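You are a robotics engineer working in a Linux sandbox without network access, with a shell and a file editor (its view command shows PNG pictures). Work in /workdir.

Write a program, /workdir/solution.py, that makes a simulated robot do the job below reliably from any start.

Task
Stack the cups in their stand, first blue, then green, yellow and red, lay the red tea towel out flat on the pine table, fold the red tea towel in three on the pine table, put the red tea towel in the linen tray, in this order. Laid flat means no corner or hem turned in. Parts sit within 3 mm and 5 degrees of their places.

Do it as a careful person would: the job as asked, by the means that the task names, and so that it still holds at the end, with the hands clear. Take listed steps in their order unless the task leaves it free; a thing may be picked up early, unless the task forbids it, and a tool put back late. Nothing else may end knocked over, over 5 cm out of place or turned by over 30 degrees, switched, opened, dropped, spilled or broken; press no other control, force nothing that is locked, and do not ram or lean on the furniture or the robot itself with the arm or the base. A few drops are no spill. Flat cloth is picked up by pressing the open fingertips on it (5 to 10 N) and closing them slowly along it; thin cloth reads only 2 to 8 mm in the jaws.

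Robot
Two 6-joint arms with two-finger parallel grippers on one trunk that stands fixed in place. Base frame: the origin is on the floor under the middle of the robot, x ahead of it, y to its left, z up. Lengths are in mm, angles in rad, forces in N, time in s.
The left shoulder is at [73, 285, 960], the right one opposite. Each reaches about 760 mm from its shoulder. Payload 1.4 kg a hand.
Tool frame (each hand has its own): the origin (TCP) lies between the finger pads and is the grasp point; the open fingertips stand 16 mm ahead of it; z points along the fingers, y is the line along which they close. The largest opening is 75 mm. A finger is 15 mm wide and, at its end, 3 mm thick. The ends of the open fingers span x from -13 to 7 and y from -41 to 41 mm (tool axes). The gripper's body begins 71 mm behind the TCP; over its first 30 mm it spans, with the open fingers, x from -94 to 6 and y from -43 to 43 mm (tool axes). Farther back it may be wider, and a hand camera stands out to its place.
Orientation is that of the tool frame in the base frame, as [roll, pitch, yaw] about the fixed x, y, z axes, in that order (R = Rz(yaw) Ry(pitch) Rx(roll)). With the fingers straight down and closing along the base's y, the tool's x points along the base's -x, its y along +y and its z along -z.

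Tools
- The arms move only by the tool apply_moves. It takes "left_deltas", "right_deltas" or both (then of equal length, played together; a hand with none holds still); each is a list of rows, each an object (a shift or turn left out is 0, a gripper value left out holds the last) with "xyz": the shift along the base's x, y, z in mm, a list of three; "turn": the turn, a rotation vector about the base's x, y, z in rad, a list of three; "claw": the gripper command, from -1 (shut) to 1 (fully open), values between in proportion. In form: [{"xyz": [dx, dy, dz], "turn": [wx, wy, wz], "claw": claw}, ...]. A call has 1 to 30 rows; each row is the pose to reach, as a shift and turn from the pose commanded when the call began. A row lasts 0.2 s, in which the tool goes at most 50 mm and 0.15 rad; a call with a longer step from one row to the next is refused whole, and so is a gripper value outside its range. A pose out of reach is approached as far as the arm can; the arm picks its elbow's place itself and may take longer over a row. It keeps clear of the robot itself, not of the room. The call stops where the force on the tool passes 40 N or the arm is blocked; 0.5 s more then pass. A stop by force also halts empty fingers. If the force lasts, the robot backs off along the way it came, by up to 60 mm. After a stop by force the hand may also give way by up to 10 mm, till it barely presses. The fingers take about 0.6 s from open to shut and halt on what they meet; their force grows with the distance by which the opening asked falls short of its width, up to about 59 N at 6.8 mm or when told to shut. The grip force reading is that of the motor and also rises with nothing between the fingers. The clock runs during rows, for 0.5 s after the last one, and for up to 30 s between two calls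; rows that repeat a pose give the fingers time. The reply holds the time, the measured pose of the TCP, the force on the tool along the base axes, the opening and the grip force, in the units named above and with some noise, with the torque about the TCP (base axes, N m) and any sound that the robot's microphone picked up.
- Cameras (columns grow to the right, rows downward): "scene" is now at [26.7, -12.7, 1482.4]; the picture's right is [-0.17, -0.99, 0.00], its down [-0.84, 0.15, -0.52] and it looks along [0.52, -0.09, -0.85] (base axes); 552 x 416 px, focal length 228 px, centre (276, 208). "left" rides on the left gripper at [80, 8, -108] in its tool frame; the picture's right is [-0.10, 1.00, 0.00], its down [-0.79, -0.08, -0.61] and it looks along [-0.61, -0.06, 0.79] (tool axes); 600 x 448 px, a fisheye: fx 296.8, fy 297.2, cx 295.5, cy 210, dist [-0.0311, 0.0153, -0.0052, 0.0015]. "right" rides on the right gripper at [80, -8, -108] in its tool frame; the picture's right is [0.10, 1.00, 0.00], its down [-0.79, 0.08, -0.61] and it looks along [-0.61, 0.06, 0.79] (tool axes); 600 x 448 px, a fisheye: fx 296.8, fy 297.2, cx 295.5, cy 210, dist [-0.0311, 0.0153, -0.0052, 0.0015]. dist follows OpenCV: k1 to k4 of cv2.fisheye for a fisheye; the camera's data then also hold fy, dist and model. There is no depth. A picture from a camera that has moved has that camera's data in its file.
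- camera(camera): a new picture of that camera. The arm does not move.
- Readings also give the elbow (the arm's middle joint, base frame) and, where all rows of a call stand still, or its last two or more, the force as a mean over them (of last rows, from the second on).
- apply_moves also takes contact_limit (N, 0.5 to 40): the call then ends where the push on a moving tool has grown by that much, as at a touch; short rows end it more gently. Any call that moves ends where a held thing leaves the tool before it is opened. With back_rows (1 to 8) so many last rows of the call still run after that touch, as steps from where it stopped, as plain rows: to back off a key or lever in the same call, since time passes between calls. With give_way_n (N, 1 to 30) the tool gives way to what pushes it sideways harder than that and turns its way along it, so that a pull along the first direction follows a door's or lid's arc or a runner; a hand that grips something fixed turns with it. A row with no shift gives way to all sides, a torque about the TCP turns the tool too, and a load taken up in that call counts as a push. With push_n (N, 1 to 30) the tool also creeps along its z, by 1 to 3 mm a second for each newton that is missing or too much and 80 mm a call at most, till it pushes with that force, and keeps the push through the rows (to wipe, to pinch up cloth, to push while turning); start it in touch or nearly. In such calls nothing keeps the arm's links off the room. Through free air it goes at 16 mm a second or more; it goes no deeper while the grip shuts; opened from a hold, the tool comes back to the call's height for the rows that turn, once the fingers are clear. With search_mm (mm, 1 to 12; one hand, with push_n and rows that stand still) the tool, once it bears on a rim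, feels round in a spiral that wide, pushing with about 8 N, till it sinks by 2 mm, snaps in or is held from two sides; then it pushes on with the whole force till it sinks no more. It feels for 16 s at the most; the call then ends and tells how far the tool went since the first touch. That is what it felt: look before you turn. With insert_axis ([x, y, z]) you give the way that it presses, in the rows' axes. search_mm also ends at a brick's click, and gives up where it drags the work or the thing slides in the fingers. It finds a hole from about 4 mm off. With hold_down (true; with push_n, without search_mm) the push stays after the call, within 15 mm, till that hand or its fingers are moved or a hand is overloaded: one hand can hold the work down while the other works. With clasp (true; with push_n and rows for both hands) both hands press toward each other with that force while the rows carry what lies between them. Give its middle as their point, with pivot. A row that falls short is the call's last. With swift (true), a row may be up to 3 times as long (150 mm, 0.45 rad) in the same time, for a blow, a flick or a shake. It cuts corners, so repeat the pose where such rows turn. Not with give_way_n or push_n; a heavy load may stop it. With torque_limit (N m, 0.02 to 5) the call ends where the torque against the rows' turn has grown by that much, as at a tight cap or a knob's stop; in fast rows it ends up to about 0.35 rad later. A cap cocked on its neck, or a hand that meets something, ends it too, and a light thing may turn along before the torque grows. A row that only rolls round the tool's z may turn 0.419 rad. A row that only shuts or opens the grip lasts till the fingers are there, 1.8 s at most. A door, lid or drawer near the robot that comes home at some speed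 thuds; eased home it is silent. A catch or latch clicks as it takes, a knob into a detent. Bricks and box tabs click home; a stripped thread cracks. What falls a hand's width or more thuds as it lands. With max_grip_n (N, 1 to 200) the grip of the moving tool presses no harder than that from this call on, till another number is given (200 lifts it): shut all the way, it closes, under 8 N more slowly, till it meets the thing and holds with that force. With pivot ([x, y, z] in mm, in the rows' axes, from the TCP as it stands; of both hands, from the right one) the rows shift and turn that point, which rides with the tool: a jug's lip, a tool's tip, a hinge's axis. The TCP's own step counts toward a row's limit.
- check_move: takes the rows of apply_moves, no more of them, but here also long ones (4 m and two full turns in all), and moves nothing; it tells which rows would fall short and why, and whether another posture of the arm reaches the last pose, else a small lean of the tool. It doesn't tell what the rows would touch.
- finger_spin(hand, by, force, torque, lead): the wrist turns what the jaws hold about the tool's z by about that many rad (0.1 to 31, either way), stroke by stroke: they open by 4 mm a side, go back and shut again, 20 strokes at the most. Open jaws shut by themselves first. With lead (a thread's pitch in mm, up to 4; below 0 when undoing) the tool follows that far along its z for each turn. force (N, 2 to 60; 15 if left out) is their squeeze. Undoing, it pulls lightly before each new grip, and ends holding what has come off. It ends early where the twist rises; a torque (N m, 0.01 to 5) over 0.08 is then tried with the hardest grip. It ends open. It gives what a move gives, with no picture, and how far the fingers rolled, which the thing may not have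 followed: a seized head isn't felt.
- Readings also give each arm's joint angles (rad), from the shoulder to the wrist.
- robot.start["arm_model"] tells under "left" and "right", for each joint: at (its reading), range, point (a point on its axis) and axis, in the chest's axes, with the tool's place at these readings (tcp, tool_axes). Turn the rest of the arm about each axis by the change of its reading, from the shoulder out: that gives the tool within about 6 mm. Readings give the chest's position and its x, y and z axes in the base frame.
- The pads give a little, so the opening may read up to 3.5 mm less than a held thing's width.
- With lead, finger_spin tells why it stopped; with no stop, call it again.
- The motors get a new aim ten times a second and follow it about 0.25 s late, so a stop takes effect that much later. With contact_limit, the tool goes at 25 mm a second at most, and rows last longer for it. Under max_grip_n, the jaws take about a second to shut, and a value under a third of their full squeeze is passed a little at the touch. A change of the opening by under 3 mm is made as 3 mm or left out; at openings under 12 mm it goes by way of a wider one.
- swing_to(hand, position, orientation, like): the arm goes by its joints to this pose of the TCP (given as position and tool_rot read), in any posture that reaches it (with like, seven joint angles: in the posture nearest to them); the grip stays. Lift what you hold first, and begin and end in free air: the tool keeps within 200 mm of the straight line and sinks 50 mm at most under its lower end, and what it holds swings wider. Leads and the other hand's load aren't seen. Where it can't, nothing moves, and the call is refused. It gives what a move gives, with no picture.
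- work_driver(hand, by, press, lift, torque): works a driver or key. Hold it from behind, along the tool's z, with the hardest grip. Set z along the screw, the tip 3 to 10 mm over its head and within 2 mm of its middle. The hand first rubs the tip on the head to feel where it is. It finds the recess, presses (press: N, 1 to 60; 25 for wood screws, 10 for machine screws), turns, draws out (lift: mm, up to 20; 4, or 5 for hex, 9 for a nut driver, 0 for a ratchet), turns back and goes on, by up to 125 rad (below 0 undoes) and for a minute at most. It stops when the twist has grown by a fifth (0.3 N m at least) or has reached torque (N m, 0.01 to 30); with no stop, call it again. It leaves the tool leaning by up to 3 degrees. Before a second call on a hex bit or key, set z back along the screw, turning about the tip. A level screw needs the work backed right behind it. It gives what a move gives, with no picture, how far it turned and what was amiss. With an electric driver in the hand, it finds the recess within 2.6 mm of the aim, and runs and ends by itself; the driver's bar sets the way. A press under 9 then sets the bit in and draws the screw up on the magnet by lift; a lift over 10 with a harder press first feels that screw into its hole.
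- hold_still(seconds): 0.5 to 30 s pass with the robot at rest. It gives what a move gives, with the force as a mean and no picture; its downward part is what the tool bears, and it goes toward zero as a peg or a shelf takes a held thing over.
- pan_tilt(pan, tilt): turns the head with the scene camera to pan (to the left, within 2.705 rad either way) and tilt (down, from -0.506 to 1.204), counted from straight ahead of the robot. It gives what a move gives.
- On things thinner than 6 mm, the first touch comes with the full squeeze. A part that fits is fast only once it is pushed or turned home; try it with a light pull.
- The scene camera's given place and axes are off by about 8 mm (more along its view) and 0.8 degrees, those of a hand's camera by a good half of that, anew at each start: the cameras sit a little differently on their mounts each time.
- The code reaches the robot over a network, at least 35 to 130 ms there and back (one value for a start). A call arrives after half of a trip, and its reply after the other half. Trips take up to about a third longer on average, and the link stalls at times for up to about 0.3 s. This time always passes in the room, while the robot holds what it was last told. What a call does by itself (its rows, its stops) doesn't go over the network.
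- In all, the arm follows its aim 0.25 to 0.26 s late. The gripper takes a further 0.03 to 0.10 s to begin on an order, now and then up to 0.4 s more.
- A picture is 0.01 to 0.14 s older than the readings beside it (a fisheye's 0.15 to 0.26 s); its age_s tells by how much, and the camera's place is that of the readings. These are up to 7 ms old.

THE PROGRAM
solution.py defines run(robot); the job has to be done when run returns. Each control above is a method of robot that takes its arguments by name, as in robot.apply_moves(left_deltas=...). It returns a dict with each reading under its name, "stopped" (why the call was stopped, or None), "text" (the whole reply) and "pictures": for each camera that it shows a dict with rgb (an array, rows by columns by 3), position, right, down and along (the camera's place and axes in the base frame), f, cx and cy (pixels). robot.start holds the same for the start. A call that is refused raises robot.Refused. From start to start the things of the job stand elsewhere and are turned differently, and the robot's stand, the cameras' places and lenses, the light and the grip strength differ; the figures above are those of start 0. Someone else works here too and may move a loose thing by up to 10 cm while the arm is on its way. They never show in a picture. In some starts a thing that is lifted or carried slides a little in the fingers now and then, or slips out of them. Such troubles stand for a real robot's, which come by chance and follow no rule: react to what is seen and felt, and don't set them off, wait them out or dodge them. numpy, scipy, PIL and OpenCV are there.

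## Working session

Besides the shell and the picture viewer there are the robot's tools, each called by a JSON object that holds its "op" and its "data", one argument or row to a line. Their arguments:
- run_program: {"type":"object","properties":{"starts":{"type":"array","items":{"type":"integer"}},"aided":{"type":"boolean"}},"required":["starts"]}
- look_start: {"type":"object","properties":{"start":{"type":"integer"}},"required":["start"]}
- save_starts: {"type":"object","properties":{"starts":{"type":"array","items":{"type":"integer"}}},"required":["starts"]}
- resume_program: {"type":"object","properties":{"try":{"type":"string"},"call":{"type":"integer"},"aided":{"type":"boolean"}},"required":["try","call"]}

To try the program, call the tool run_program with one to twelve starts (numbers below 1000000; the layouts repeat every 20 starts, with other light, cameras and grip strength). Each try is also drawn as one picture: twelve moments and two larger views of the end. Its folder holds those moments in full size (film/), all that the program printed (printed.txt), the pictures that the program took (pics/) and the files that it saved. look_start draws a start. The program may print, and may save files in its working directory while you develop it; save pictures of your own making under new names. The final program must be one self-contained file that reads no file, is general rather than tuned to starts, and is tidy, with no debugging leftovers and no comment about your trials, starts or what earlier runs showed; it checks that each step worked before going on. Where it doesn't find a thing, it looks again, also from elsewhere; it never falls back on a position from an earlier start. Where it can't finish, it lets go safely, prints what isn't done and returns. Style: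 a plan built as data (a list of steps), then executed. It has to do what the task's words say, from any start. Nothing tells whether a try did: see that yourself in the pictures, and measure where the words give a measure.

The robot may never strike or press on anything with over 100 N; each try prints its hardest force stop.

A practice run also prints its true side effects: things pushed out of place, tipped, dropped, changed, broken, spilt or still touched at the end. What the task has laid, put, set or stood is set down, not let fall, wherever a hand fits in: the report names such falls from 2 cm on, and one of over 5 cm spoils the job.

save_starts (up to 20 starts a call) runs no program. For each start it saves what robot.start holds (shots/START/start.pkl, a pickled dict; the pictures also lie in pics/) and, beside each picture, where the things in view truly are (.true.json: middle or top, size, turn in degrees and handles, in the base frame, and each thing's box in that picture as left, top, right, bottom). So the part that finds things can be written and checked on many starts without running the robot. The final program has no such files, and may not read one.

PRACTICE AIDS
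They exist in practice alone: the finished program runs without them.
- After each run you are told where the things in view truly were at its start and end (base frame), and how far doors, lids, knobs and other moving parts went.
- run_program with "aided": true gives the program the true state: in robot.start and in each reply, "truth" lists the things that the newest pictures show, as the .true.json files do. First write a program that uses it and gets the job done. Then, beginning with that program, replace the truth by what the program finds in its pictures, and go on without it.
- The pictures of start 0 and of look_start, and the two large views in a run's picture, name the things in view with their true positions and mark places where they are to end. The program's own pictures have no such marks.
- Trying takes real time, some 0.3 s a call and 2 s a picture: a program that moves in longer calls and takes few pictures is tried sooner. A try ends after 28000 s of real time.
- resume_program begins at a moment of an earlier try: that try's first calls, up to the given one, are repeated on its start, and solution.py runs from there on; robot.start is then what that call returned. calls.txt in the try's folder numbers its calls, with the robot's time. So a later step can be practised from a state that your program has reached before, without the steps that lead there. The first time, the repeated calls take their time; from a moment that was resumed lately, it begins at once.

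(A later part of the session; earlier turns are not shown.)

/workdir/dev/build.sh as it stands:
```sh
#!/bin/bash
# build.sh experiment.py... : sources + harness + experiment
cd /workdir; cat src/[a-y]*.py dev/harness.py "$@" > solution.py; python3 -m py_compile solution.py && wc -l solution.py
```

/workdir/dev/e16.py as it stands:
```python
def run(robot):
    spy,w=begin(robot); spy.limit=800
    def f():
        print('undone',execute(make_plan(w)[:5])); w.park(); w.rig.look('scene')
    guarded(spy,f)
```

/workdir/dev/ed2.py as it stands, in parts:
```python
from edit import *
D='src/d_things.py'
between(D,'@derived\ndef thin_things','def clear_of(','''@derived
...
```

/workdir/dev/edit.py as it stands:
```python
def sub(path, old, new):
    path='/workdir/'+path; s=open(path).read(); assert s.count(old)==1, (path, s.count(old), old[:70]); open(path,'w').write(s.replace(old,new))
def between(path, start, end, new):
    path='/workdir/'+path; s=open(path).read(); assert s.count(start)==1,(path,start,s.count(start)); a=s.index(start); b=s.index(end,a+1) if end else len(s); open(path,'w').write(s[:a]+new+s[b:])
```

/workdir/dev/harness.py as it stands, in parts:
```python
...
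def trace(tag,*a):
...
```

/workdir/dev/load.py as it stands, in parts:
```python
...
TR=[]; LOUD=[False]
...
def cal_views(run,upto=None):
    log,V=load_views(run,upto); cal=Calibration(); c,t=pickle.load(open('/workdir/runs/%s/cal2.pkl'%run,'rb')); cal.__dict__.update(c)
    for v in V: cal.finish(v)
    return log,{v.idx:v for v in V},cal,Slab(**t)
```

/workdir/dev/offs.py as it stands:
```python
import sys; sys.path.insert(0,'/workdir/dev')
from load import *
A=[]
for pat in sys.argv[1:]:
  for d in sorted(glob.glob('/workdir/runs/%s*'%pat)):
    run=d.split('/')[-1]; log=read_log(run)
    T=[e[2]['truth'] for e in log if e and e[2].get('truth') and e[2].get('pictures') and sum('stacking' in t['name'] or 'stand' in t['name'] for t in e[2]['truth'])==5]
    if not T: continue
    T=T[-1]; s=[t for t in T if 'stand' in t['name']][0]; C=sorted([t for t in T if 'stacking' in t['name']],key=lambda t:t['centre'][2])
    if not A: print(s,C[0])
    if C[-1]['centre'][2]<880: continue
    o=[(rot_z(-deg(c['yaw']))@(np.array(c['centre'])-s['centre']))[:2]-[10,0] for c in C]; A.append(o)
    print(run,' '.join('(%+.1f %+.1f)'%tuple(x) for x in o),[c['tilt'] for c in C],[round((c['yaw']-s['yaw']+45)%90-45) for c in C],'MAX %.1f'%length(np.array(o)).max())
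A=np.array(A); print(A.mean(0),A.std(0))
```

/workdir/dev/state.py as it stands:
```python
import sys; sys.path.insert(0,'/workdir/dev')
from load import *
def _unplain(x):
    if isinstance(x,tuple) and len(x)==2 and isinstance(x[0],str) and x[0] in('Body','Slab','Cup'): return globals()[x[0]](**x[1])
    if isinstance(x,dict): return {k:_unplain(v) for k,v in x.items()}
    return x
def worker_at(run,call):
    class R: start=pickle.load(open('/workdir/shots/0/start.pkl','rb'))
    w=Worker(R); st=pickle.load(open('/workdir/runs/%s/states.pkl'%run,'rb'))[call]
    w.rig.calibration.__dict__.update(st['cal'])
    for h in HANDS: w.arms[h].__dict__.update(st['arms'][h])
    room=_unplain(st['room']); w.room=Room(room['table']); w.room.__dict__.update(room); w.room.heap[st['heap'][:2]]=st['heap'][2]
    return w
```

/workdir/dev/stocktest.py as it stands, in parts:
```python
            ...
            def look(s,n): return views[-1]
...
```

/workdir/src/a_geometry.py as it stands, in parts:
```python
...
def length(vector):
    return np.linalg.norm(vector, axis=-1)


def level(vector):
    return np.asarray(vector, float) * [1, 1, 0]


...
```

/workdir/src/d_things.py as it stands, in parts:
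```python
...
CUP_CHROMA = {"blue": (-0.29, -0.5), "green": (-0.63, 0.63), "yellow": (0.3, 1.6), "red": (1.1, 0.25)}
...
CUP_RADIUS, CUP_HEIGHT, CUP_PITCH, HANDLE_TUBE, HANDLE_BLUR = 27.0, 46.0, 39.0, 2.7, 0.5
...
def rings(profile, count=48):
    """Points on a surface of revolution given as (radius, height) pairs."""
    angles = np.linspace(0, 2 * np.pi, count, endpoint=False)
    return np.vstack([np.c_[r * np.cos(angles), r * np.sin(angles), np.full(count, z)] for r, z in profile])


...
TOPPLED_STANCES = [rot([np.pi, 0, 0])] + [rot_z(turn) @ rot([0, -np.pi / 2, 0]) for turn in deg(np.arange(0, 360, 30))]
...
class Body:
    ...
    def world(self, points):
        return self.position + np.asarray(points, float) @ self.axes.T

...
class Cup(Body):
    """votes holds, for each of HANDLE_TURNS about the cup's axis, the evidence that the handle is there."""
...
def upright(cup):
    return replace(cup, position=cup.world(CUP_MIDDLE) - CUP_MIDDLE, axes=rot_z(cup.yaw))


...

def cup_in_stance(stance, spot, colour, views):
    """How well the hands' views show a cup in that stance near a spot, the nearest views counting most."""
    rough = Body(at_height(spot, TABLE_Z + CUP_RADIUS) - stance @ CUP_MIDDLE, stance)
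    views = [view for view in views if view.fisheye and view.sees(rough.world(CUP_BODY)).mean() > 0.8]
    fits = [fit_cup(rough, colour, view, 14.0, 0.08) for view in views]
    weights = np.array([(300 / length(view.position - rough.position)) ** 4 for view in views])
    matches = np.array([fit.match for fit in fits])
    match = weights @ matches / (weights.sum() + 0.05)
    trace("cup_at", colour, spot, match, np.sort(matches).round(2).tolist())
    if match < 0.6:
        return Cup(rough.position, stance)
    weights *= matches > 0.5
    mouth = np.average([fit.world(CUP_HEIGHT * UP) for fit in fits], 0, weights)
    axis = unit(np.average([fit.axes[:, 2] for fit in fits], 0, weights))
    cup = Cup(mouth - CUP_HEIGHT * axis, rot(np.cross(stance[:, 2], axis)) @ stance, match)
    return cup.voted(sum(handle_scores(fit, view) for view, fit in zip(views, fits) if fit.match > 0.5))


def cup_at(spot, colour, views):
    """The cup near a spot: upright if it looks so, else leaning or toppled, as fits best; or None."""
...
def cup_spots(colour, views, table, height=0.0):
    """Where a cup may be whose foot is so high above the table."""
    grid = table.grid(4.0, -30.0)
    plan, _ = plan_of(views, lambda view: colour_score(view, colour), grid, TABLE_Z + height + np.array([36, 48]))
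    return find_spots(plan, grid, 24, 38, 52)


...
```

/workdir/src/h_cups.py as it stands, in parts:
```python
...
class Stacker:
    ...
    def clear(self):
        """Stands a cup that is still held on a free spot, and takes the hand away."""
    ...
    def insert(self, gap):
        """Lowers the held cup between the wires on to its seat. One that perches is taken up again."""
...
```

```bash
cd /workdir/dev; cat > /tmp/ed3.py <<'E'
import sys; sys.path.insert(0,'/workdir/dev')
from edit import *
D='src/d_things.py'
sub(D,'''def cup_in_stance(''','''def hollowness(cup, view):
    """How much darker than its rim the top of a standing cup is."""
    rim, inside = (view.look(view.light, upright(cup).world(rings(((radius, CUP_HEIGHT),), 32))) for radius in (25.5, 19.0))
    return np.median(rim - inside)


def cup_in_stance(''')
sub(D,'''    trace("cup_at", colour, spot, match, np.sort(matches).round(2).tolist())
    if match < 0.6:
        return Cup(rough.position, stance)
''','''    trace("cup_at", colour, spot, match, np.sort(matches).round(2).tolist())
    if match > 0.6 and abs(stance[2, 2]) > 0.99:
        trace("hollow", stance[2, 2], np.average([hollowness(*pair) for pair in zip(fits, views)], 0, weights))
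        match *= (np.average([hollowness(*pair) for pair in zip(fits, views)], 0, weights) > 0.33) == (stance[2, 2] > 0)
    if match < 0.6:
        return Cup(rough.position, stance)
''')
E
python3 /tmp/ed3.py; cd ..; cat > dev/hollow2.py <<'E'
import sys,re; sys.path.insert(0,'/workdir/dev')
from state import *
for run,lo,hi in [('039_start149',138,155),('039_start149',180,196),('039_start149',505,529)]+[(d.split('/')[-1],1,29) for d in sorted(glob.glob('runs/039_*')+glob.glob('runs/040_*'))]:
    log,V,cal,table=cal_views(run,set(range(lo,hi+1))); views=list(V.values())[-11:]; out=[]
    for c in CUP_CHROMA:
        for spot in cup_spots(c,views,table)[:1]:
            T=[t for v in views for t in v.truth or [] if 'stacking' in t['name'] and length(level(np.array(t['centre'])-spot))<45 and t['centre'][2]<790]
            TR.clear(); cup_in_stance(np.eye(3),spot,c,views); cup_in_stance(TOPPLED_STANCES[0],spot,c,views)
            out.append('%s(%s) '%(c[0],T and T[-1]['tilt'])+'/'.join('%.2f'%t[2] for t in TR if t[0]=='hollow'))
    print(run,lo,*out,sep='  ')
E
python3 dev/hollow2.py
```

```text
039_start149  138  b(0)   g([]) 0.50  y(180) -0.04/-0.09  r(0) 1.07/1.07
039_start149  180  b(0)   g([]) 0.46  y(180) 0.00/0.00  r(0) 1.12/1.11
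039_start149  505  b(0)   g(0)   y([])   r(180) 0.13/0.15
039_start140  1  b(0) 0.98/1.06  g(0) 0.94/0.95  y(0) 0.95/0.65  r(0) 1.11/0.74
039_start141  1  b(0) 0.96/0.51  g(0) 0.91/0.89  y(0) 0.98/0.87  r(0) 1.04/0.77
039_start142  1  b(0) 0.86/0.74  g(0) 0.93/0.75  y(0) 0.85/0.71  r(0) 1.20/1.30
039_start143  1  b(0) 0.85/0.48  g(0) 0.85/0.99  y(0) 1.00/0.98  r(13) 0.87/0.99
039_start144  1  b(0) 0.93/1.03  g(0) 0.90/0.86  y(18) 0.38/0.46  r(0) 1.07/0.87
039_start145  1  b(0) 0.96/0.79  g(0) 0.91/0.73  y(0) 0.88/0.93  r(0) 1.03/0.97
039_start146  1  b(12) 0.66/0.67  g(0) 0.96/0.85  y(0) 0.93/0.96  r(0) 1.08/0.94
039_start147  1  b(12) 0.72/0.72  g(0) 0.81/0.85  y(13) 0.60/0.76  r(0) 1.08/0.63
039_start148  1  b(0) 0.91/0.66  g(0) 0.89/0.96  y(0) 0.92/0.85  r(0) 1.16/0.81
039_start149  1  b(0) 0.90/0.42  g(0) 0.88/0.88  y(17) 0.50/0.78  r(0) 1.06/1.10
039_start150  1  b(0) 0.97/0.61  g(0) 0.42/0.50  y(0) 0.97/0.63  r(0) 1.02/1.14
039_start151  1  b(0) 0.87/0.52  g(0) 0.92/0.71  y(0) 0.87/0.77  r(0) 0.95/1.12
040_start160  1  b(0) 0.91/0.91  g(0) 0.95/0.68  y(0) 0.69/0.76  r(0) 0.94/0.56
040_start161  1  b(0) 0.89/0.52  g(0) 0.88/0.88  y(0) 0.94/0.91  r(0) 1.01/0.56
040_start162  1  b(0) 0.91/0.88  g(0) 0.84/0.63  y(0) 0.86/0.75  r(0) 1.09/1.19
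040_start164  1  b(0) 1.01/1.03  g(0) 0.87/0.83  y(18) 0.28/0.48  r(0) 1.13/0.92
040_start166  1  b(12) 0.59/0.56  g(0) 0.89/0.85  y(0) 0.85/0.91  r(0) 1.04/1.01
040_start172  1  b(0) 0.93/0.65  g(0) 0.99/0.72  y(0) 0.91/0.76  r(0) 1.01/1.10
```

```bash
cd /workdir/dev; cat > /tmp/ed3.py <<'E'
import sys; sys.path.insert(0,'/workdir/dev')
from edit import *
D='src/d_things.py'
sub(D,'''    rim, inside = (view.look(view.light, upright(cup).world(rings(((radius, CUP_HEIGHT),), 32))) for radius in (25.5, 19.0))
''','''    top = 0.0 if cup.toppled else CUP_HEIGHT
    rim, inside = (view.look(view.light, cup.world(rings(((radius, top),), 32))) for radius in (25.5, 19.0))
''')
sub(D,'abs(stance[2, 2]) > 0.99:','abs(stance[2, 2]) > 0.9:')
sub(D,'0, weights) > 0.33) ==','0, weights) > 0.24) ==')
E
python3 /tmp/ed3.py; cd ..; cat > dev/hollow3.py <<'E'
import sys,re; sys.path.insert(0,'/workdir/dev')
from state import *
for run,lo,hi in [('039_start149',138,155),('039_start149',180,196),('039_start149',505,529),('039_start149',55,71)]+[(d.split('/')[-1],1,29) for d in sorted(glob.glob('runs/039_*')+glob.glob('runs/040_*'))]:
    log,V,cal,table=cal_views(run,set(range(lo,hi+1))); views=list(V.values())[-17 if lo==1 else -11:]; out=[]
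    for c in CUP_CHROMA:
        for spot in cup_spots(c,views,table)[:1]:
            T=[t for v in views for t in v.truth or [] if 'stacking' in t['name'] and length(level(np.array(t['centre'])-spot))<45 and t['centre'][2]<790]
            cup=cup_at(spot,c,views)
            out.append('%s(%s) '%(c[0],T and T[-1]['tilt'])+('%.0f m%.2f'%(np.degrees(cup.tilt),cup.match) if cup else '-'))
    print(run,lo,*out,sep='  ')
E
time python3 dev/hollow3.py
```

```text
039_start149  138  b(0) -  g([]) 2 m0.61  y(180) 179 m0.95  r(0) 1 m0.95
039_start149  180  b(0) -  g([]) 3 m0.63  y(180) 179 m0.91  r(0) 2 m0.94
039_start149  505  b(0) -  g(0) -  y([]) -  r(180) 3 m0.88
039_start149  55  b(0) 3 m0.91  g(0) 3 m0.93  y(90) 90 m0.94  r(0) 2 m0.94
039_start140  1  b(0) 2 m0.91  g(0) 2 m0.94  y(0) 4 m0.94  r(0) 3 m0.94
039_start141  1  b(0) 3 m0.92  g(0) 1 m0.96  y(0) 2 m0.93  r(0) 1 m0.95
039_start142  1  b(0) 1 m0.92  g(0) 3 m0.92  y(0) 2 m0.95  r(0) 2 m0.93
039_start143  1  b(0) 3 m0.92  g(0) 3 m0.79  y(0) 1 m0.91  r(13) 15 m0.97
039_start144  1  b(0) 2 m0.96  g(0) 2 m0.94  y(18) 19 m0.97  r(0) 1 m0.95
039_start145  1  b(0) 3 m0.95  g(0) 3 m0.92  y(0) 2 m0.96  r(0) 1 m0.94
039_start146  1  b(12) 14 m0.95  g(0) 2 m0.93  y(0) 2 m0.92  r(0) 1 m0.97
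039_start147  1  b(12) 14 m0.96  g(0) 1 m0.90  y(13) 14 m0.93  r(0) 2 m0.96
039_start148  1  b(0) 2 m0.91  g(0) 2 m0.92  y(0) 2 m0.96  r(0) 2 m0.94
039_start149  1  b(0) 3 m0.91  g(0) 1 m0.92  y(17) 17 m0.97  r(0) 1 m0.95
039_start150  1  b(0) 3 m0.95  g(0) 5 m0.84  y(0) 3 m0.88  r(0) 2 m0.90
039_start151  1  b(0) 4 m0.92  g(0) 3 m0.93  y(0) 3 m0.95  r(0) 2 m0.95
040_start160  1  b(0) 3 m0.93  g(0) 1 m0.96  y(0) 7 m0.77  r(0) 4 m0.96
040_start161  1  b(0) 4 m0.91  g(0) 1 m0.95  y(0) 2 m0.93  r(0) 2 m0.94
040_start162  1  b(0) 2 m0.92  g(0) 4 m0.92  y(0) 3 m0.97  r(0) 3 m0.95
040_start164  1  b(0) 2 m0.93  g(0) 2 m0.94  y(18) 19 m0.97  r(0) 1 m0.97
040_start166  1  b(12) 15 m0.92  g(0) 3 m0.93  y(0) 3 m0.92  r(0) 2 m0.96
040_start172  1  b(0) 2 m0.95  g(0) 3 m0.93  y(0) 3 m0.96  r(0) 2 m0.87
real	2m58.905s
user	2m51.750s
sys	0m2.567s
```

```bash
cd /workdir; sed -i 's/0, weights) > 0.24) ==/0, weights) > 0.33) ==/' src/d_things.py; dev/build.sh dev/e16.py; python3 -m pyflakes solution.py 2>/dev/null | head
```

```text
2895 solution.py
```

{"op": "run_program", "data": {
  "starts": [160,172,149,148,143,146],
  "aided": true
}}

```text
start 160: the program ran to its end; ended at 413 s after 227 calls; force stops 0; side effects: none; picture: runs/041_start160/film.png
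truly, at the start (base frame, mm): wire cup stand middle [656.0, -487.0, 815.0], turned 39.0 degrees; stacking cup middle [338.0, -213.0, 763.0], turned 86.0 degrees; stacking cup middle [354.0, -429.0, 771.0], turned -179.0 degrees; stacking cup middle [563.0, -304.0, 763.0], turned -60.0 degrees; stacking cup middle [480.0, -477.0, 771.0], turned -153.0 degrees; red tea towel middle [451.0, -102.0, 758.0], its own corners [[479.0, -13.0, 745.0], [389.0, -134.0, 741.0], [410.0, -197.0, 757.0], [550.0, -56.0, 742.0]], 22% lying open; linen tray top [480.0, 245.0, 746.0], turned -90.0 degrees; draining board middle [419.0, -491.0, 744.0], turned -99.0 degrees; linen tray middle [480.0, 245.0, 757.0], turned -90.0 degrees
truly, at the end (base frame, mm): wire cup stand middle [657.0, -487.0, 815.0], turned 39.0 degrees; stacking cup middle [651.0, -478.0, 769.0], turned 129.0 degrees; stacking cup middle [651.0, -478.0, 808.0], turned 129.0 degrees; stacking cup middle [652.0, -478.0, 847.0], turned 125.0 degrees; stacking cup middle [460.0, -461.0, 771.0], turned 157.0 degrees; red tea towel middle [451.0, -102.0, 758.0], its own corners [[479.0, -13.0, 745.0], [389.0, -134.0, 741.0], [410.0, -197.0, 757.0], [550.0, -56.0, 742.0]], 22% lying open; pine table top [514.0, -120.0, 740.0], turned -90.0 degrees; linen tray top [480.0, 245.0, 746.0], turned -90.0 degrees; door lever middle [189.0, 672.0, 1021.0], turned to -0.0 degrees (shut 0.0, open 40.0); draining board middle [419.0, -491.0, 744.0], turned -99.0 degrees; linen tray middle [480.0, 245.0, 757.0], turned -90.0 degrees; door middle [-100.0, 672.0, 999.0], turned to 0.0 degrees (shut 0.0, open 100.0)
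truly, parts that move: door lever turns from 0 (shut) to 40 (open) degrees: -0 at the start, -0 to -0 on the way, -0 at the end; door turns from 0 (shut) to 100 (open) degrees: 0 at the start, 0 to 0 on the way, 0 at the end
Could not stack the red cup: not to be seen: stand
undone ['stack the red cup']

start 172: the program ran to its end; ended at 414 s after 197 calls; force stops 0; side effects: none; picture: runs/041_start172/film.png
truly, at the start (base frame, mm): wire cup stand middle [591.0, -405.0, 815.0], turned -130.0 degrees; stacking cup middle [394.0, -457.0, 771.0], turned 178.0 degrees; stacking cup middle [433.0, -556.0, 763.0], turned -59.0 degrees; stacking cup middle [471.0, -247.0, 763.0], turned -6.0 degrees; stacking cup middle [268.0, -424.0, 771.0], turned -37.0 degrees; red tea towel middle [499.0, -63.0, 760.0], its own corners [[489.0, 31.0, 746.0], [443.0, -110.0, 742.0], [501.0, -166.0, 755.0], [566.0, -4.0, 741.0]], 22% lying open; pine table top [464.0, -70.0, 740.0], turned -90.0 degrees; linen tray top [430.0, 295.0, 746.0], turned -90.0 degrees; draining board middle [344.0, -424.0, 744.0], turned -90.0 degrees; linen tray middle [430.0, 295.0, 757.0], turned -90.0 degrees
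truly, at the end (base frame, mm): wire cup stand middle [592.0, -404.0, 815.0], turned -130.0 degrees; stacking cup middle [585.0, -397.0, 769.0], turned 138.0 degrees; stacking cup middle [586.0, -398.0, 808.0], turned 140.0 degrees; stacking cup middle [587.0, -399.0, 847.0], turned 140.0 degrees; stacking cup middle [587.0, -399.0, 886.0], turned 140.0 degrees; red tea towel middle [499.0, -63.0, 760.0], its own corners [[489.0, 31.0, 746.0], [443.0, -110.0, 742.0], [501.0, -166.0, 755.0], [566.0, -4.0, 741.0]], 22% lying open; pine table top [464.0, -70.0, 740.0], turned -90.0 degrees; linen tray top [430.0, 295.0, 746.0], turned -90.0 degrees; draining board middle [344.0, -424.0, 744.0], turned -90.0 degrees; linen tray middle [430.0, 295.0, 757.0], turned -90.0 degrees
truly, parts that move: door lever turns from 0 (shut) to 40 (open) degrees: -0 at the start, -0 to -0 on the way, -0 at the end
undone []

start 149: the program ran to its end; ended at 374 s after 179 calls; force stops 0; side effects: none; picture: runs/041_start149/film.png
truly, at the start (base frame, mm): wire cup stand middle [539.0, -207.0, 815.0], turned -79.0 degrees; stacking cup middle [617.0, -365.0, 763.0], turned -149.0 degrees; stacking cup middle [279.0, -212.0, 763.0], turned -41.0 degrees; stacking cup middle [371.0, -215.0, 766.0], turned 134.0 degrees; stacking cup middle [294.0, -393.0, 771.0], turned 155.0 degrees; red tea towel middle [443.0, -34.0, 761.0], its own corners [[472.0, 60.0, 741.0], [373.0, -61.0, 742.0], [386.0, -118.0, 759.0], [523.0, -18.0, 741.0]], 21% lying open; pine table top [465.0, 30.0, 740.0], turned -90.0 degrees; linen tray top [430.0, 395.0, 746.0], turned -90.0 degrees; draining board middle [344.0, -333.0, 744.0], turned -84.0 degrees; linen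 tray middle [430.0, 395.0, 757.0], turned -90.0 degrees
truly, at the end (base frame, mm): wire cup stand middle [539.0, -205.0, 815.0], turned -82.0 degrees; stacking cup middle [530.0, -207.0, 769.0], turned -168.0 degrees; stacking cup middle [530.0, -206.0, 808.0], turned -171.0 degrees; stacking cup middle [529.0, -205.0, 847.0], turned -171.0 degrees; stacking cup middle [528.0, -205.0, 886.0], turned -171.0 degrees; red tea towel middle [443.0, -34.0, 761.0], its own corners [[472.0, 60.0, 741.0], [373.0, -61.0, 742.0], [386.0, -118.0, 759.0], [523.0, -18.0, 741.0]], 21% lying open; pine table top [465.0, 30.0, 740.0], turned -90.0 degrees; linen tray top [430.0, 395.0, 746.0], turned -90.0 degrees; draining board middle [344.0, -333.0, 744.0], turned -84.0 degrees; linen tray middle [430.0, 395.0, 757.0], turned -90.0 degrees
truly, parts that move: door lever turns from 0 (shut) to 40 (open) degrees: -0 at the start, -0 to -0 on the way, -0 at the end
undone []

start 148: the program ran to its end; ended at 421 s after 210 calls; force stops 0; side effects: none; picture: runs/041_start148/film.png
truly, at the start (base frame, mm): wire cup stand middle [548.0, -327.0, 815.0], turned 0.0 degrees; stacking cup middle [508.0, -497.0, 771.0], turned 162.0 degrees; stacking cup middle [362.0, -233.0, 763.0], turned 93.0 degrees; stacking cup middle [406.0, -426.0, 771.0], turned 160.0 degrees; stacking cup middle [392.0, -532.0, 771.0], turned 76.0 degrees; red tea towel middle [476.0, -110.0, 760.0], its own corners [[513.0, -18.0, 741.0], [416.0, -124.0, 741.0], [418.0, -183.0, 761.0], [569.0, -102.0, 742.0]], 19% lying open; pine table top [514.0, -120.0, 740.0], turned -90.0 degrees; linen tray top [480.0, 245.0, 746.0], turned -90.0 degrees; draining board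 middle [467.0, -494.0, 744.0], turned -100.0 degrees; linen tray middle [480.0, 245.0, 757.0], turned -90.0 degrees
truly, at the end (base frame, mm): wire cup stand middle [548.0, -327.0, 815.0], turned -1.0 degrees; stacking cup middle [539.0, -327.0, 769.0], turned -180.0 degrees; stacking cup middle [539.0, -327.0, 808.0], turned -180.0 degrees; stacking cup middle [539.0, -326.0, 847.0], turned -180.0 degrees; stacking cup middle [538.0, -325.0, 886.0], turned -180.0 degrees; red tea towel middle [476.0, -110.0, 760.0], its own corners [[513.0, -18.0, 741.0], [416.0, -124.0, 741.0], [418.0, -183.0, 761.0], [569.0, -102.0, 742.0]], 19% lying open; pine table top [514.0, -120.0, 740.0], turned -90.0 degrees; linen tray top [480.0, 245.0, 746.0], turned -90.0 degrees; draining board middle [467.0, -494.0, 744.0], turned -100.0 degrees; linen tray middle [480.0, 245.0, 757.0], turned -90.0 degrees; door middle [-100.0, 672.0, 999.0], turned to 0.0 degrees (shut 0.0, open 100.0)
truly, parts that move: door lever turns from 0 (shut) to 40 (open) degrees: -0 at the start, -0 to -0 on the way, -0 at the end; door turns from 0 (shut) to 100 (open) degrees: 0 at the start, 0 to 0 on the way, 0 at the end
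undone []

start 143: the program ran to its end; ended at 487 s after 245 calls; force stops 0; side effects: none; picture: runs/041_start143/film.png
truly, at the start (base frame, mm): wire cup stand middle [585.0, -213.0, 815.0], turned 6.0 degrees; stacking cup middle [626.0, -438.0, 763.0], turned 98.0 degrees; stacking cup middle [317.0, -261.0, 771.0], turned 91.0 degrees; stacking cup middle [393.0, -275.0, 771.0], turned 79.0 degrees; stacking cup middle [342.0, -465.0, 766.0], turned -150.0 degrees; red tea towel middle [465.0, 46.0, 759.0], its own corners [[496.0, 134.0, 742.0], [419.0, 9.0, 741.0], [422.0, -50.0, 750.0], [565.0, 83.0, 741.0]], 21% lying open; pine table top [515.0, 30.0, 740.0], turned -90.0 degrees; linen tray top [480.0, 395.0, 746.0], turned -90.0 degrees; draining board middle [385.0, -348.0, 744.0], turned -93.0 degrees
truly, at the end (base frame, mm): wire cup stand middle [584.0, -214.0, 815.0], turned 7.0 degrees; stacking cup middle [574.0, -214.0, 769.0], turned -173.0 degrees; stacking cup middle [573.0, -215.0, 808.0], turned -172.0 degrees; stacking cup middle [572.0, -215.0, 847.0], turned -172.0 degrees; stacking cup middle [574.0, -216.0, 886.0], turned -171.0 degrees; red tea towel middle [465.0, 46.0, 759.0], its own corners [[496.0, 134.0, 742.0], [419.0, 9.0, 741.0], [422.0, -50.0, 750.0], [565.0, 83.0, 741.0]], 21% lying open; pine table top [515.0, 30.0, 740.0], turned -90.0 degrees; linen tray top [480.0, 395.0, 746.0], turned -90.0 degrees; draining board middle [385.0, -348.0, 744.0], turned -93.0 degrees; linen tray middle [480.0, 395.0, 757.0], turned -90.0 degrees
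truly, parts that move: door lever turns from 0 (shut) to 40 (open) degrees: -0 at the start, -0 to -0 on the way, -0 at the end
undone []

start 146: the program ran to its end; ended at 585 s after 305 calls; force stops 0; side effects: none; picture: runs/041_start146/film.png
truly, at the start (base frame, mm): wire cup stand middle [649.0, -268.0, 815.0], turned 66.0 degrees; stacking cup middle [502.0, -448.0, 769.0], turned -170.0 degrees; stacking cup middle [476.0, -196.0, 763.0], turned -94.0 degrees; stacking cup middle [365.0, -250.0, 763.0], turned 12.0 degrees; stacking cup middle [327.0, -461.0, 771.0], turned -47.0 degrees; red tea towel middle [455.0, 44.0, 759.0], its own corners [[442.0, 134.0, 741.0], [408.0, -15.0, 741.0], [466.0, -57.0, 771.0], [538.0, 122.0, 741.0]], 23% lying open; pine table top [514.0, -20.0, 740.0], turned -90.0 degrees; linen tray top [480.0, 345.0, 746.0], turned -90.0 degrees; draining board middle [394.0, -392.0, 744.0], turned -84.0 degrees; linen tray middle [480.0, 345.0, 757.0], turned -90.0 degrees
truly, at the end (base frame, mm): wire cup stand middle [663.0, -266.0, 815.0], turned 58.0 degrees; stacking cup middle [655.0, -262.0, 769.0], turned 156.0 degrees; stacking cup middle [657.0, -261.0, 808.0], turned 148.0 degrees; stacking cup middle [658.0, -262.0, 847.0], turned 149.0 degrees; stacking cup middle [659.0, -261.0, 886.0], turned 141.0 degrees; red tea towel middle [455.0, 44.0, 759.0], its own corners [[442.0, 134.0, 741.0], [408.0, -15.0, 741.0], [466.0, -57.0, 771.0], [538.0, 122.0, 741.0]], 23% lying open; pine table top [514.0, -20.0, 740.0], turned -90.0 degrees; linen tray top [480.0, 345.0, 746.0], turned -90.0 degrees; draining board middle [394.0, -392.0, 744.0], turned -84.0 degrees; linen tray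 middle [480.0, 345.0, 757.0], turned -90.0 degrees
truly, parts that move: door lever turns from 0 (shut) to 40 (open) degrees: -0 at the start, -0 to -0 on the way, -0 at the end
undone []
```

```bash
cd /workdir; python3 dev/offs.py 041; for s in 160 146; do echo == $s; cat runs/041_start$s/trace.txt | grep -v " fill\|cup_at\|hollow" | awk -v s=$s '(s==160 && $1>150)||(s==146)' | grep -v " see \|found\|standspots" | sed -E 's/\[[^]]*\] y-?[0-9]+ t[0-9.]+ (m[0-9.]+)/\1/g' | cut -c1-170; done
```

```text
{'name': 'wire cup stand', 'centre': [584.0, -214.0, 815.0], 'size': [80.0, 80.0, 151.0], 'yaw': 7.0, 'tilt': 0, 'foot_top_z': [740.0, 891.0]} {'name': 'stacking cup', 'centre': [574.0, -214.0, 769.0], 'size': [74.0, 54.0, 46.0], 'yaw': -173.0, 'tilt': 0, 'foot_top_z': [746.0, 792.0]}
041_start143 (-0.1 -1.2) (+1.0 -0.5) (+2.0 -0.7) (+0.2 +0.4) [0, 0, 0, 0] [0, 1, 1, 2] MAX 2.1
041_start146 (-1.1 -0.4) (-2.3 -1.1) (-3.7 -0.9) (-3.7 -1.4) [0, 0, 0, 0] [8, 0, 1, -7] MAX 4.0
041_start148 (-1.0 -0.0) (-1.0 -0.0) (-1.0 -1.0) (+0.0 -2.0) [0, 0, 0, 0] [1, 1, 1, 1] MAX 2.0
041_start149 (-0.8 +0.1) (-1.0 -0.4) (-0.1 -1.6) (+0.9 -1.7) [0, 0, 0, 0] [4, 1, 1, 1] MAX 1.9
041_start172 (-0.1 -0.5) (-1.5 -0.7) (-3.0 -0.6) (-3.0 -0.6) [0, 0, 0, 0] [-2, 0, 0, 0] MAX 3.0
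[[-0.61 -0.41]
 [-0.95 -0.55]
 [-1.14 -0.94]
 [-1.13 -1.06]] [[0.43 0.46]
 [1.1  0.35]
 [2.03 0.34]
 [1.85 0.87]]
== 160
151 307s held 0.88 [47.4 -0.5 32.7] [-1.2 -0.8  0. ] 1
151 307s both  m0.88 m0.88 m0.00 m0.40 [-2.  -0.3  0. ] 5.13
151 307s mouth 0.88 -0.35
153 310s lower 139.0 [-0.1  0.4 -0.6] [2.3 0.2 0.4]
154 312s lower 126.0 [-0.1  3.1  1.6] [-1.7  0.5  2.4]
157 316s LEAN red [18. -3.  0.] 0.98071265
159 322s shut 5.4 [47.4 -0.5 32.7]
161 324s held 1.0 [47.3  0.1 31.9] [-0.6 -6.7 -0. ] 1
161 324s both  m1.00 m1.00 m0.00 m0.34 [0.4 1.5 0. ] -0.13
161 324s mouth 0.93 0.19
163 328s lower 139.0 [1.9 1.7 7.6] [-8.2  0.5 -2.8]
164 330s SLIP the cup does not go into the stand
166 338s down 5.4 [ 0.1  1.5 -4.3]
188 365s tinge [ 648.4 -478.7  740. ] [1.0, 0.78]
188 365s stand_at [ 648.4 -478.7  740. ] m0.91 m0.37 m0.00 m0.00 m0.00
188 365s tinge [ 388.  -383.7  740. ] [0.34, 0.0, 0.0]
188 365s STOCK m0.00 ['blue', 'green', 'yellow']
207 387s tinge [ 652.4 -478.7  740. ] [0.98, 0.77]
207 387s stand_at [ 652.4 -478.7  740. ] m0.64 m0.37 m0.17 m0.10
207 387s tinge [ 388.  -383.7  740. ] [0.32, 0.0, 0.0]
207 387s STOCK m0.00 ['blue', 'green', 'yellow']
226 409s tinge [ 640.4 -478.7  740. ] [0.92, 0.72]
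226 409s stand_at [ 640.4 -478.7  740. ] m0.70 m0.18 m0.07 m0.00 m0.00
226 409s tinge [ 388.1 -403.7  740. ] [0.35, 0.0, 0.0]
226 409s STOCK m0.00 ['blue', 'green', 'yellow']
226 409s TROUBLE stack the red cup not to be seen: stand 
226 409s DONE clear the hands
227 409s END MB 282 cpu 70.25
== 146
29 26s AGREE 0.99 0.91 0.89
29 26s stand_at [ 649.  -269.7  740. ] m0.97 m0.96 m0.97 m0.96 m0.99
29 26s STOCK m0.97 []
29 26s DONE find the things on the table
30 26s ADVANCE blue 1 ['green']
34 65s shut 53.1 [ 1.2 -0.4 32.3]
36 71s down 53.1 [-1.8  0.5  1.8]
41 79s ADVANCE blue 1 []
48 94s shut 53.5 [ 1.8 -1.3 30.8]
50 98s down 53.5 [ 4.2 -0.6  5.8]
55 107s ADVANCE blue 1 []
61 120s shut 5.3 [45.  -0.  29.1]
63 125s LOOKOUT [650.2  20.4 891.9]
65 130s held 0.9 [46.1 -0.6 29.4] [ 0.1 -1.3  0. ] 1
65 130s both  m0.90 m0.90 m0.97 m0.39 [-2.4 -1.7  0. ] -1.67
67 132s held 0.9 [46.3 -0.5 29.5] [ 0.2 -1.4  0. ] 1
67 132s both  m0.90 m0.90 m0.00 m0.40 [3.7 1.5 0. ] 1.42
69 134s held 0.9 [46.1 -0.7 29.5] [ 0.2 -1.4  0. ] 1
69 134s both  m0.90 m0.90 m0.00 m0.49 [-2.3  1.6  0. ] -1.2
71 140s lower 22.0 [-1.  -0.3 -1.2] [-0.2  0.2 -0.2]
72 142s lower 22.0 [ 0.1 -0.9  0.2] [0.1 0.8 0. ]
73 144s lower 22.0 [-0.4 -0.5 -0.9] [-1.5  0.7  0.5]
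74 144s side blue m0.80 m0.22 m0.98 1.51
75 147s lower 22.0 [ 1.2  1.4 -0.7] [-0.7 -0.1  0.7]
76 149s lower 22.0 [0.6 1.2 0.9] [ 0.4 -0.5  0. ]
77 151s lower 22.0 [ 0.3 -0.3 -2.9] [-0.7  0.2  0.5]
78 152s lower 9.0 [-1.7 -1.5  2.6] [-1.1  0.5  1.4]
81 156s LEAN blue [-1.5  0.   0. ] 0.9731598
82 159s DONE stack the blue cup
84 164s tinge [ 649.  -266.7  740. ] []
84 164s ADVANCE green 1 []
89 176s shut 53.5 [ 0.2 -0.2 31.9]
91 179s down 53.5 [-5.5 -2.2  4.9]
96 187s tinge [ 649.  -266.7  740. ] []
96 187s ADVANCE green 1 []
104 202s shut 5.3 [46.6  0.  27.2]
106 208s LOOKOUT [656.5  -8.9 919.9]
108 214s held 0.94 [47.2 -0.1 30.4] [ 0.9 21.5  0.2] 4
108 214s SLIP the green cup has slipped in the fingers
110 221s down 5.3 [19.   7.1 20.7]
132 247s tinge [ 653.  -262.7  740. ] []
132 247s stand_at [ 653.  -262.7  740. ] m1.00 m0.98 m1.00 m0.95 m0.88
132 247s STOCK m0.00 ['blue']
133 247s tinge [ 653.  -258.7  740. ] []
133 247s ADVANCE green 1 []
141 266s shut 5.0 [41.1 -0.  22.2]
143 272s LOOKOUT [653.4  -1.5 919.9]
145 277s held 0.83 [43.6 -0.7 24.4] [ 0.  -0.1  0. ] 5
145 277s both  m0.83 m0.83 m0.00 m0.47 [-7.7  2.6  0. ] -3.25
145 277s mouth 0.97 3.4
147 279s held 0.83 [44.  -0.4 24.3] [ 0.  -0.1  0. ] 5
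147 279s both  m0.83 m0.83 m0.00 m0.47 [-3.2 -0.1  0. ] -2.31
147 279s mouth 0.92 -0.09
149 281s held 0.83 [43.5 -0.5 24.4] [ 0.2 -0.2  0. ] 5
149 281s both  m0.83 m0.83 m0.00 m0.50 [-1.7 -2.6  0. ] -1.88
149 281s mouth 0.88 -3.04
151 286s lower 61.0 [-0.5  0.8 -9.1] [-0.2 -0.2  0.5]
152 289s SLIP the cup does not go into the stand
154 297s down 5.0 [7.3 7.1 3. ]
176 323s tinge [ 653.  -262.7  740. ] []
176 323s stand_at [ 653.  -262.7  740. ] m1.00 m0.98 m1.00 m1.00 m1.00
176 323s STOCK m0.00 ['blue']
177 323s tinge [ 653.  -258.7  740. ] []
177 323s ADVANCE green 1 []
185 342s shut 5.0 [39.7  0.  23.8]
187 349s LOOKOUT [656.6  -3.7 919.9]
189 354s held 0.87 [43.2 -0.9 26.2] [0.1 1.2 0. ] 1
189 354s both  m0.87 m0.87 m0.00 m0.40 [-3.1  2.4  0. ] -3.13
189 354s mouth 0.97 3.75
191 360s lower 61.0 [-3.   0.4 -1.4] [-1.4  0.9  1.1]
192 362s lower 61.0 [-1.3 -2.5 -0.2] [0.  0.  0.1]
193 364s lower 61.0 [-4.5 -1.5  5.5] [-1.6  1.   0.6]
194 366s lower 61.0 [-1.5 -4.2  3.1] [-0.4  0.9  1.3]
195 366s side green m0.77 m0.29 m0.98 -3.0
196 369s lower 61.0 [-1.7 -1.  -1.2] [-1.   1.   0.5]
197 371s lower 61.0 [-2.1 -1.3  3.8] [-2.6 -0.2  1.5]
198 373s lower 61.0 [-0.3 -2.9 -1.2] [-0.7 -1.  -0.8]
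199 375s lower 61.0 [-3.6 -1.2  2.1] [-4.3  1.1  1.5]
200 375s side green m0.83 m0.25 m0.94 -1.58
201 378s lower 61.0 [-2.6 -2.5  3.5] [0.  0.3 1.3]
202 380s lower 61.0 [-3.  -4.   3.9] [-0.9  0.   1.9]
203 382s lower 61.0 [-3.5 -1.8 -0.5] [-1.   1.   0.3]
204 384s lower 61.0 [-2.2 -3.9  3.5] [0.1 1.  0.4]
205 386s lower 48.0 [-4.  -2.7  2.1] [-1.1 -0.1  0.9]
208 390s LEAN green [-3.  0.  0.] 0.9737051
209 392s DONE stack the green cup
211 397s tinge [ 665.  -262.7  740. ] [0.56]
211 397s ADVANCE yellow 1 []
216 407s shut 53.5 [ 1.8  0.5 32.7]
218 416s down 53.1 [-4.   1.7  2.9]
224 429s tinge [ 665.  -266.7  740. ] [0.48]
224 429s ADVANCE yellow 1 []
232 443s shut 5.3 [38.3 -0.  30.1]
234 449s LOOKOUT [664.2 -37.6 919.9]
236 455s held 0.94 [42.9 -0.4 31.9] [-0.1  0.7  0. ] 1
236 455s both  m0.94 m0.94 m0.00 m0.31 [-4.1 -5.   0. ] -0.54
236 455s mouth 0.85 -6.35
238 457s held 0.94 [42.9 -0.4 31.9] [0.1 0.8 0. ] 1
238 457s both  m0.94 m0.94 m0.00 m0.29 [-1.6  1.6  0. ] -0.1
238 457s mouth 0.83 1.29
240 461s lower 100.0 [-0.4 -1.1 -3.7] [0.  0.5 0.9]
241 463s lower 100.0 [-1.4  0.1 -2. ] [-1.3  0.7  0.3]
242 465s lower 100.0 [-2.4 -1.5  1.2] [-2.3 -0.4  1.6]
243 467s lower 100.0 [-1.8 -3.   2.4] [-0.6  0.3  0.8]
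244 467s side yellow m0.73 m0.28 m0.98 -3.45
245 470s lower 100.0 [ 0.7 -0.9 -2.6] [-0.1  1.  -0.5]
246 472s lower 100.0 [-1.5  0.   1.1] [-1.1 -0.3  0.3]
247 474s lower 100.0 [-0.6 -1.3 -2.5] [-0.5  0.4  1.1]
248 476s lower 100.0 [-1.6 -0.5 -0.6] [-2.5 -0.4  1.7]
249 476s side yellow m0.78 m0.28 m0.96 -0.46
250 479s lower 100.0 [-0.9 -0.2 -5.5] [-1.3 -0.7  0.1]
251 480s lower 87.0 [-1.7 -0.6  1.9] [-3.1 -0.2  1. ]
254 484s LEAN yellow [-3.  0.  0.] 0.93242544
255 486s DONE stack the yellow cup
257 492s tinge [ 665.  -266.7  740. ] [0.47, 0.39]
257 492s ADVANCE red 1 []
262 502s shut 52.8 [-3.6  7.6 33.9]
264 511s down 52.5 [-0.4  4.5  4.8]
269 517s tinge [ 665.  -262.7  740. ] [0.47, 0.38]
269 517s ADVANCE red 1 []
277 531s shut 5.3 [37.2  0.  28.7]
279 538s LOOKOUT [666.3 -35.9 919.9]
281 543s held 0.94 [41.7 -0.6 31.3] [-0.4 -0.2  0. ] 1
281 543s both  m0.94 m0.94 m0.00 m0.19 [-6.3 -2.4  0. ] -4.11
281 543s mouth 0.9 -1.75
283 545s held 0.94 [41.8 -0.6 31.5] [-0.2  0.2  0. ] 1
283 545s both  m0.94 m0.94 m0.00 m0.23 [-0.5  2.5  0. ] -0.83
283 545s mouth 0.92 3.72
285 548s lower 139.0 [-1.8 -0.9  0.3] [-0.1  0.  -0.4]
286 550s lower 139.0 [-0.4 -1.7 -0.3] [ 0.2 -0.1  0.2]
287 552s lower 139.0 [-4.1 -0.1  0.9] [-3.1  0.4  0.2]
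288 554s lower 139.0 [-0.8 -0.5 -2.4] [-0.2 -0.1  1.3]
289 554s side red m0.95 m0.32 m1.00 4.12
290 557s lower 139.0 [-3.5 -1.6 -2.9] [1.  0.1 0.2]
291 559s lower 139.0 [-2.7 -1.6 -1.3] [ 0.7 -0.1  0.4]
292 561s lower 139.0 [-1.9 -2.1 -0.4] [0.9 1.1 0.7]
293 563s lower 139.0 [-1.6 -2.  -0.8] [-0.5 -0.2  0.2]
294 563s side red m0.89 m0.33 m0.98 -0.34
295 566s lower 139.0 [-0.5 -1.8 -4.5] [0.  0.6 0.7]
296 568s lower 139.0 [-3.1  0.8 -1.8] [ 0.1 -0.4 -0.2]
297 570s lower 139.0 [-1.2 -1.7 -3.3] [0.1 0.3 0.6]
298 572s lower 139.0 [-1.7 -1.2 -4.4] [2.8 1.  0.8]
299 573s lower 126.0 [-2.4 -2.5  4.7] [-1.4 -0.6  1.8]
302 577s LEAN red [-3.  0.  0.] 0.9962246
303 579s DONE stack the red cup
305 584s END MB 296 cpu 76.14
```

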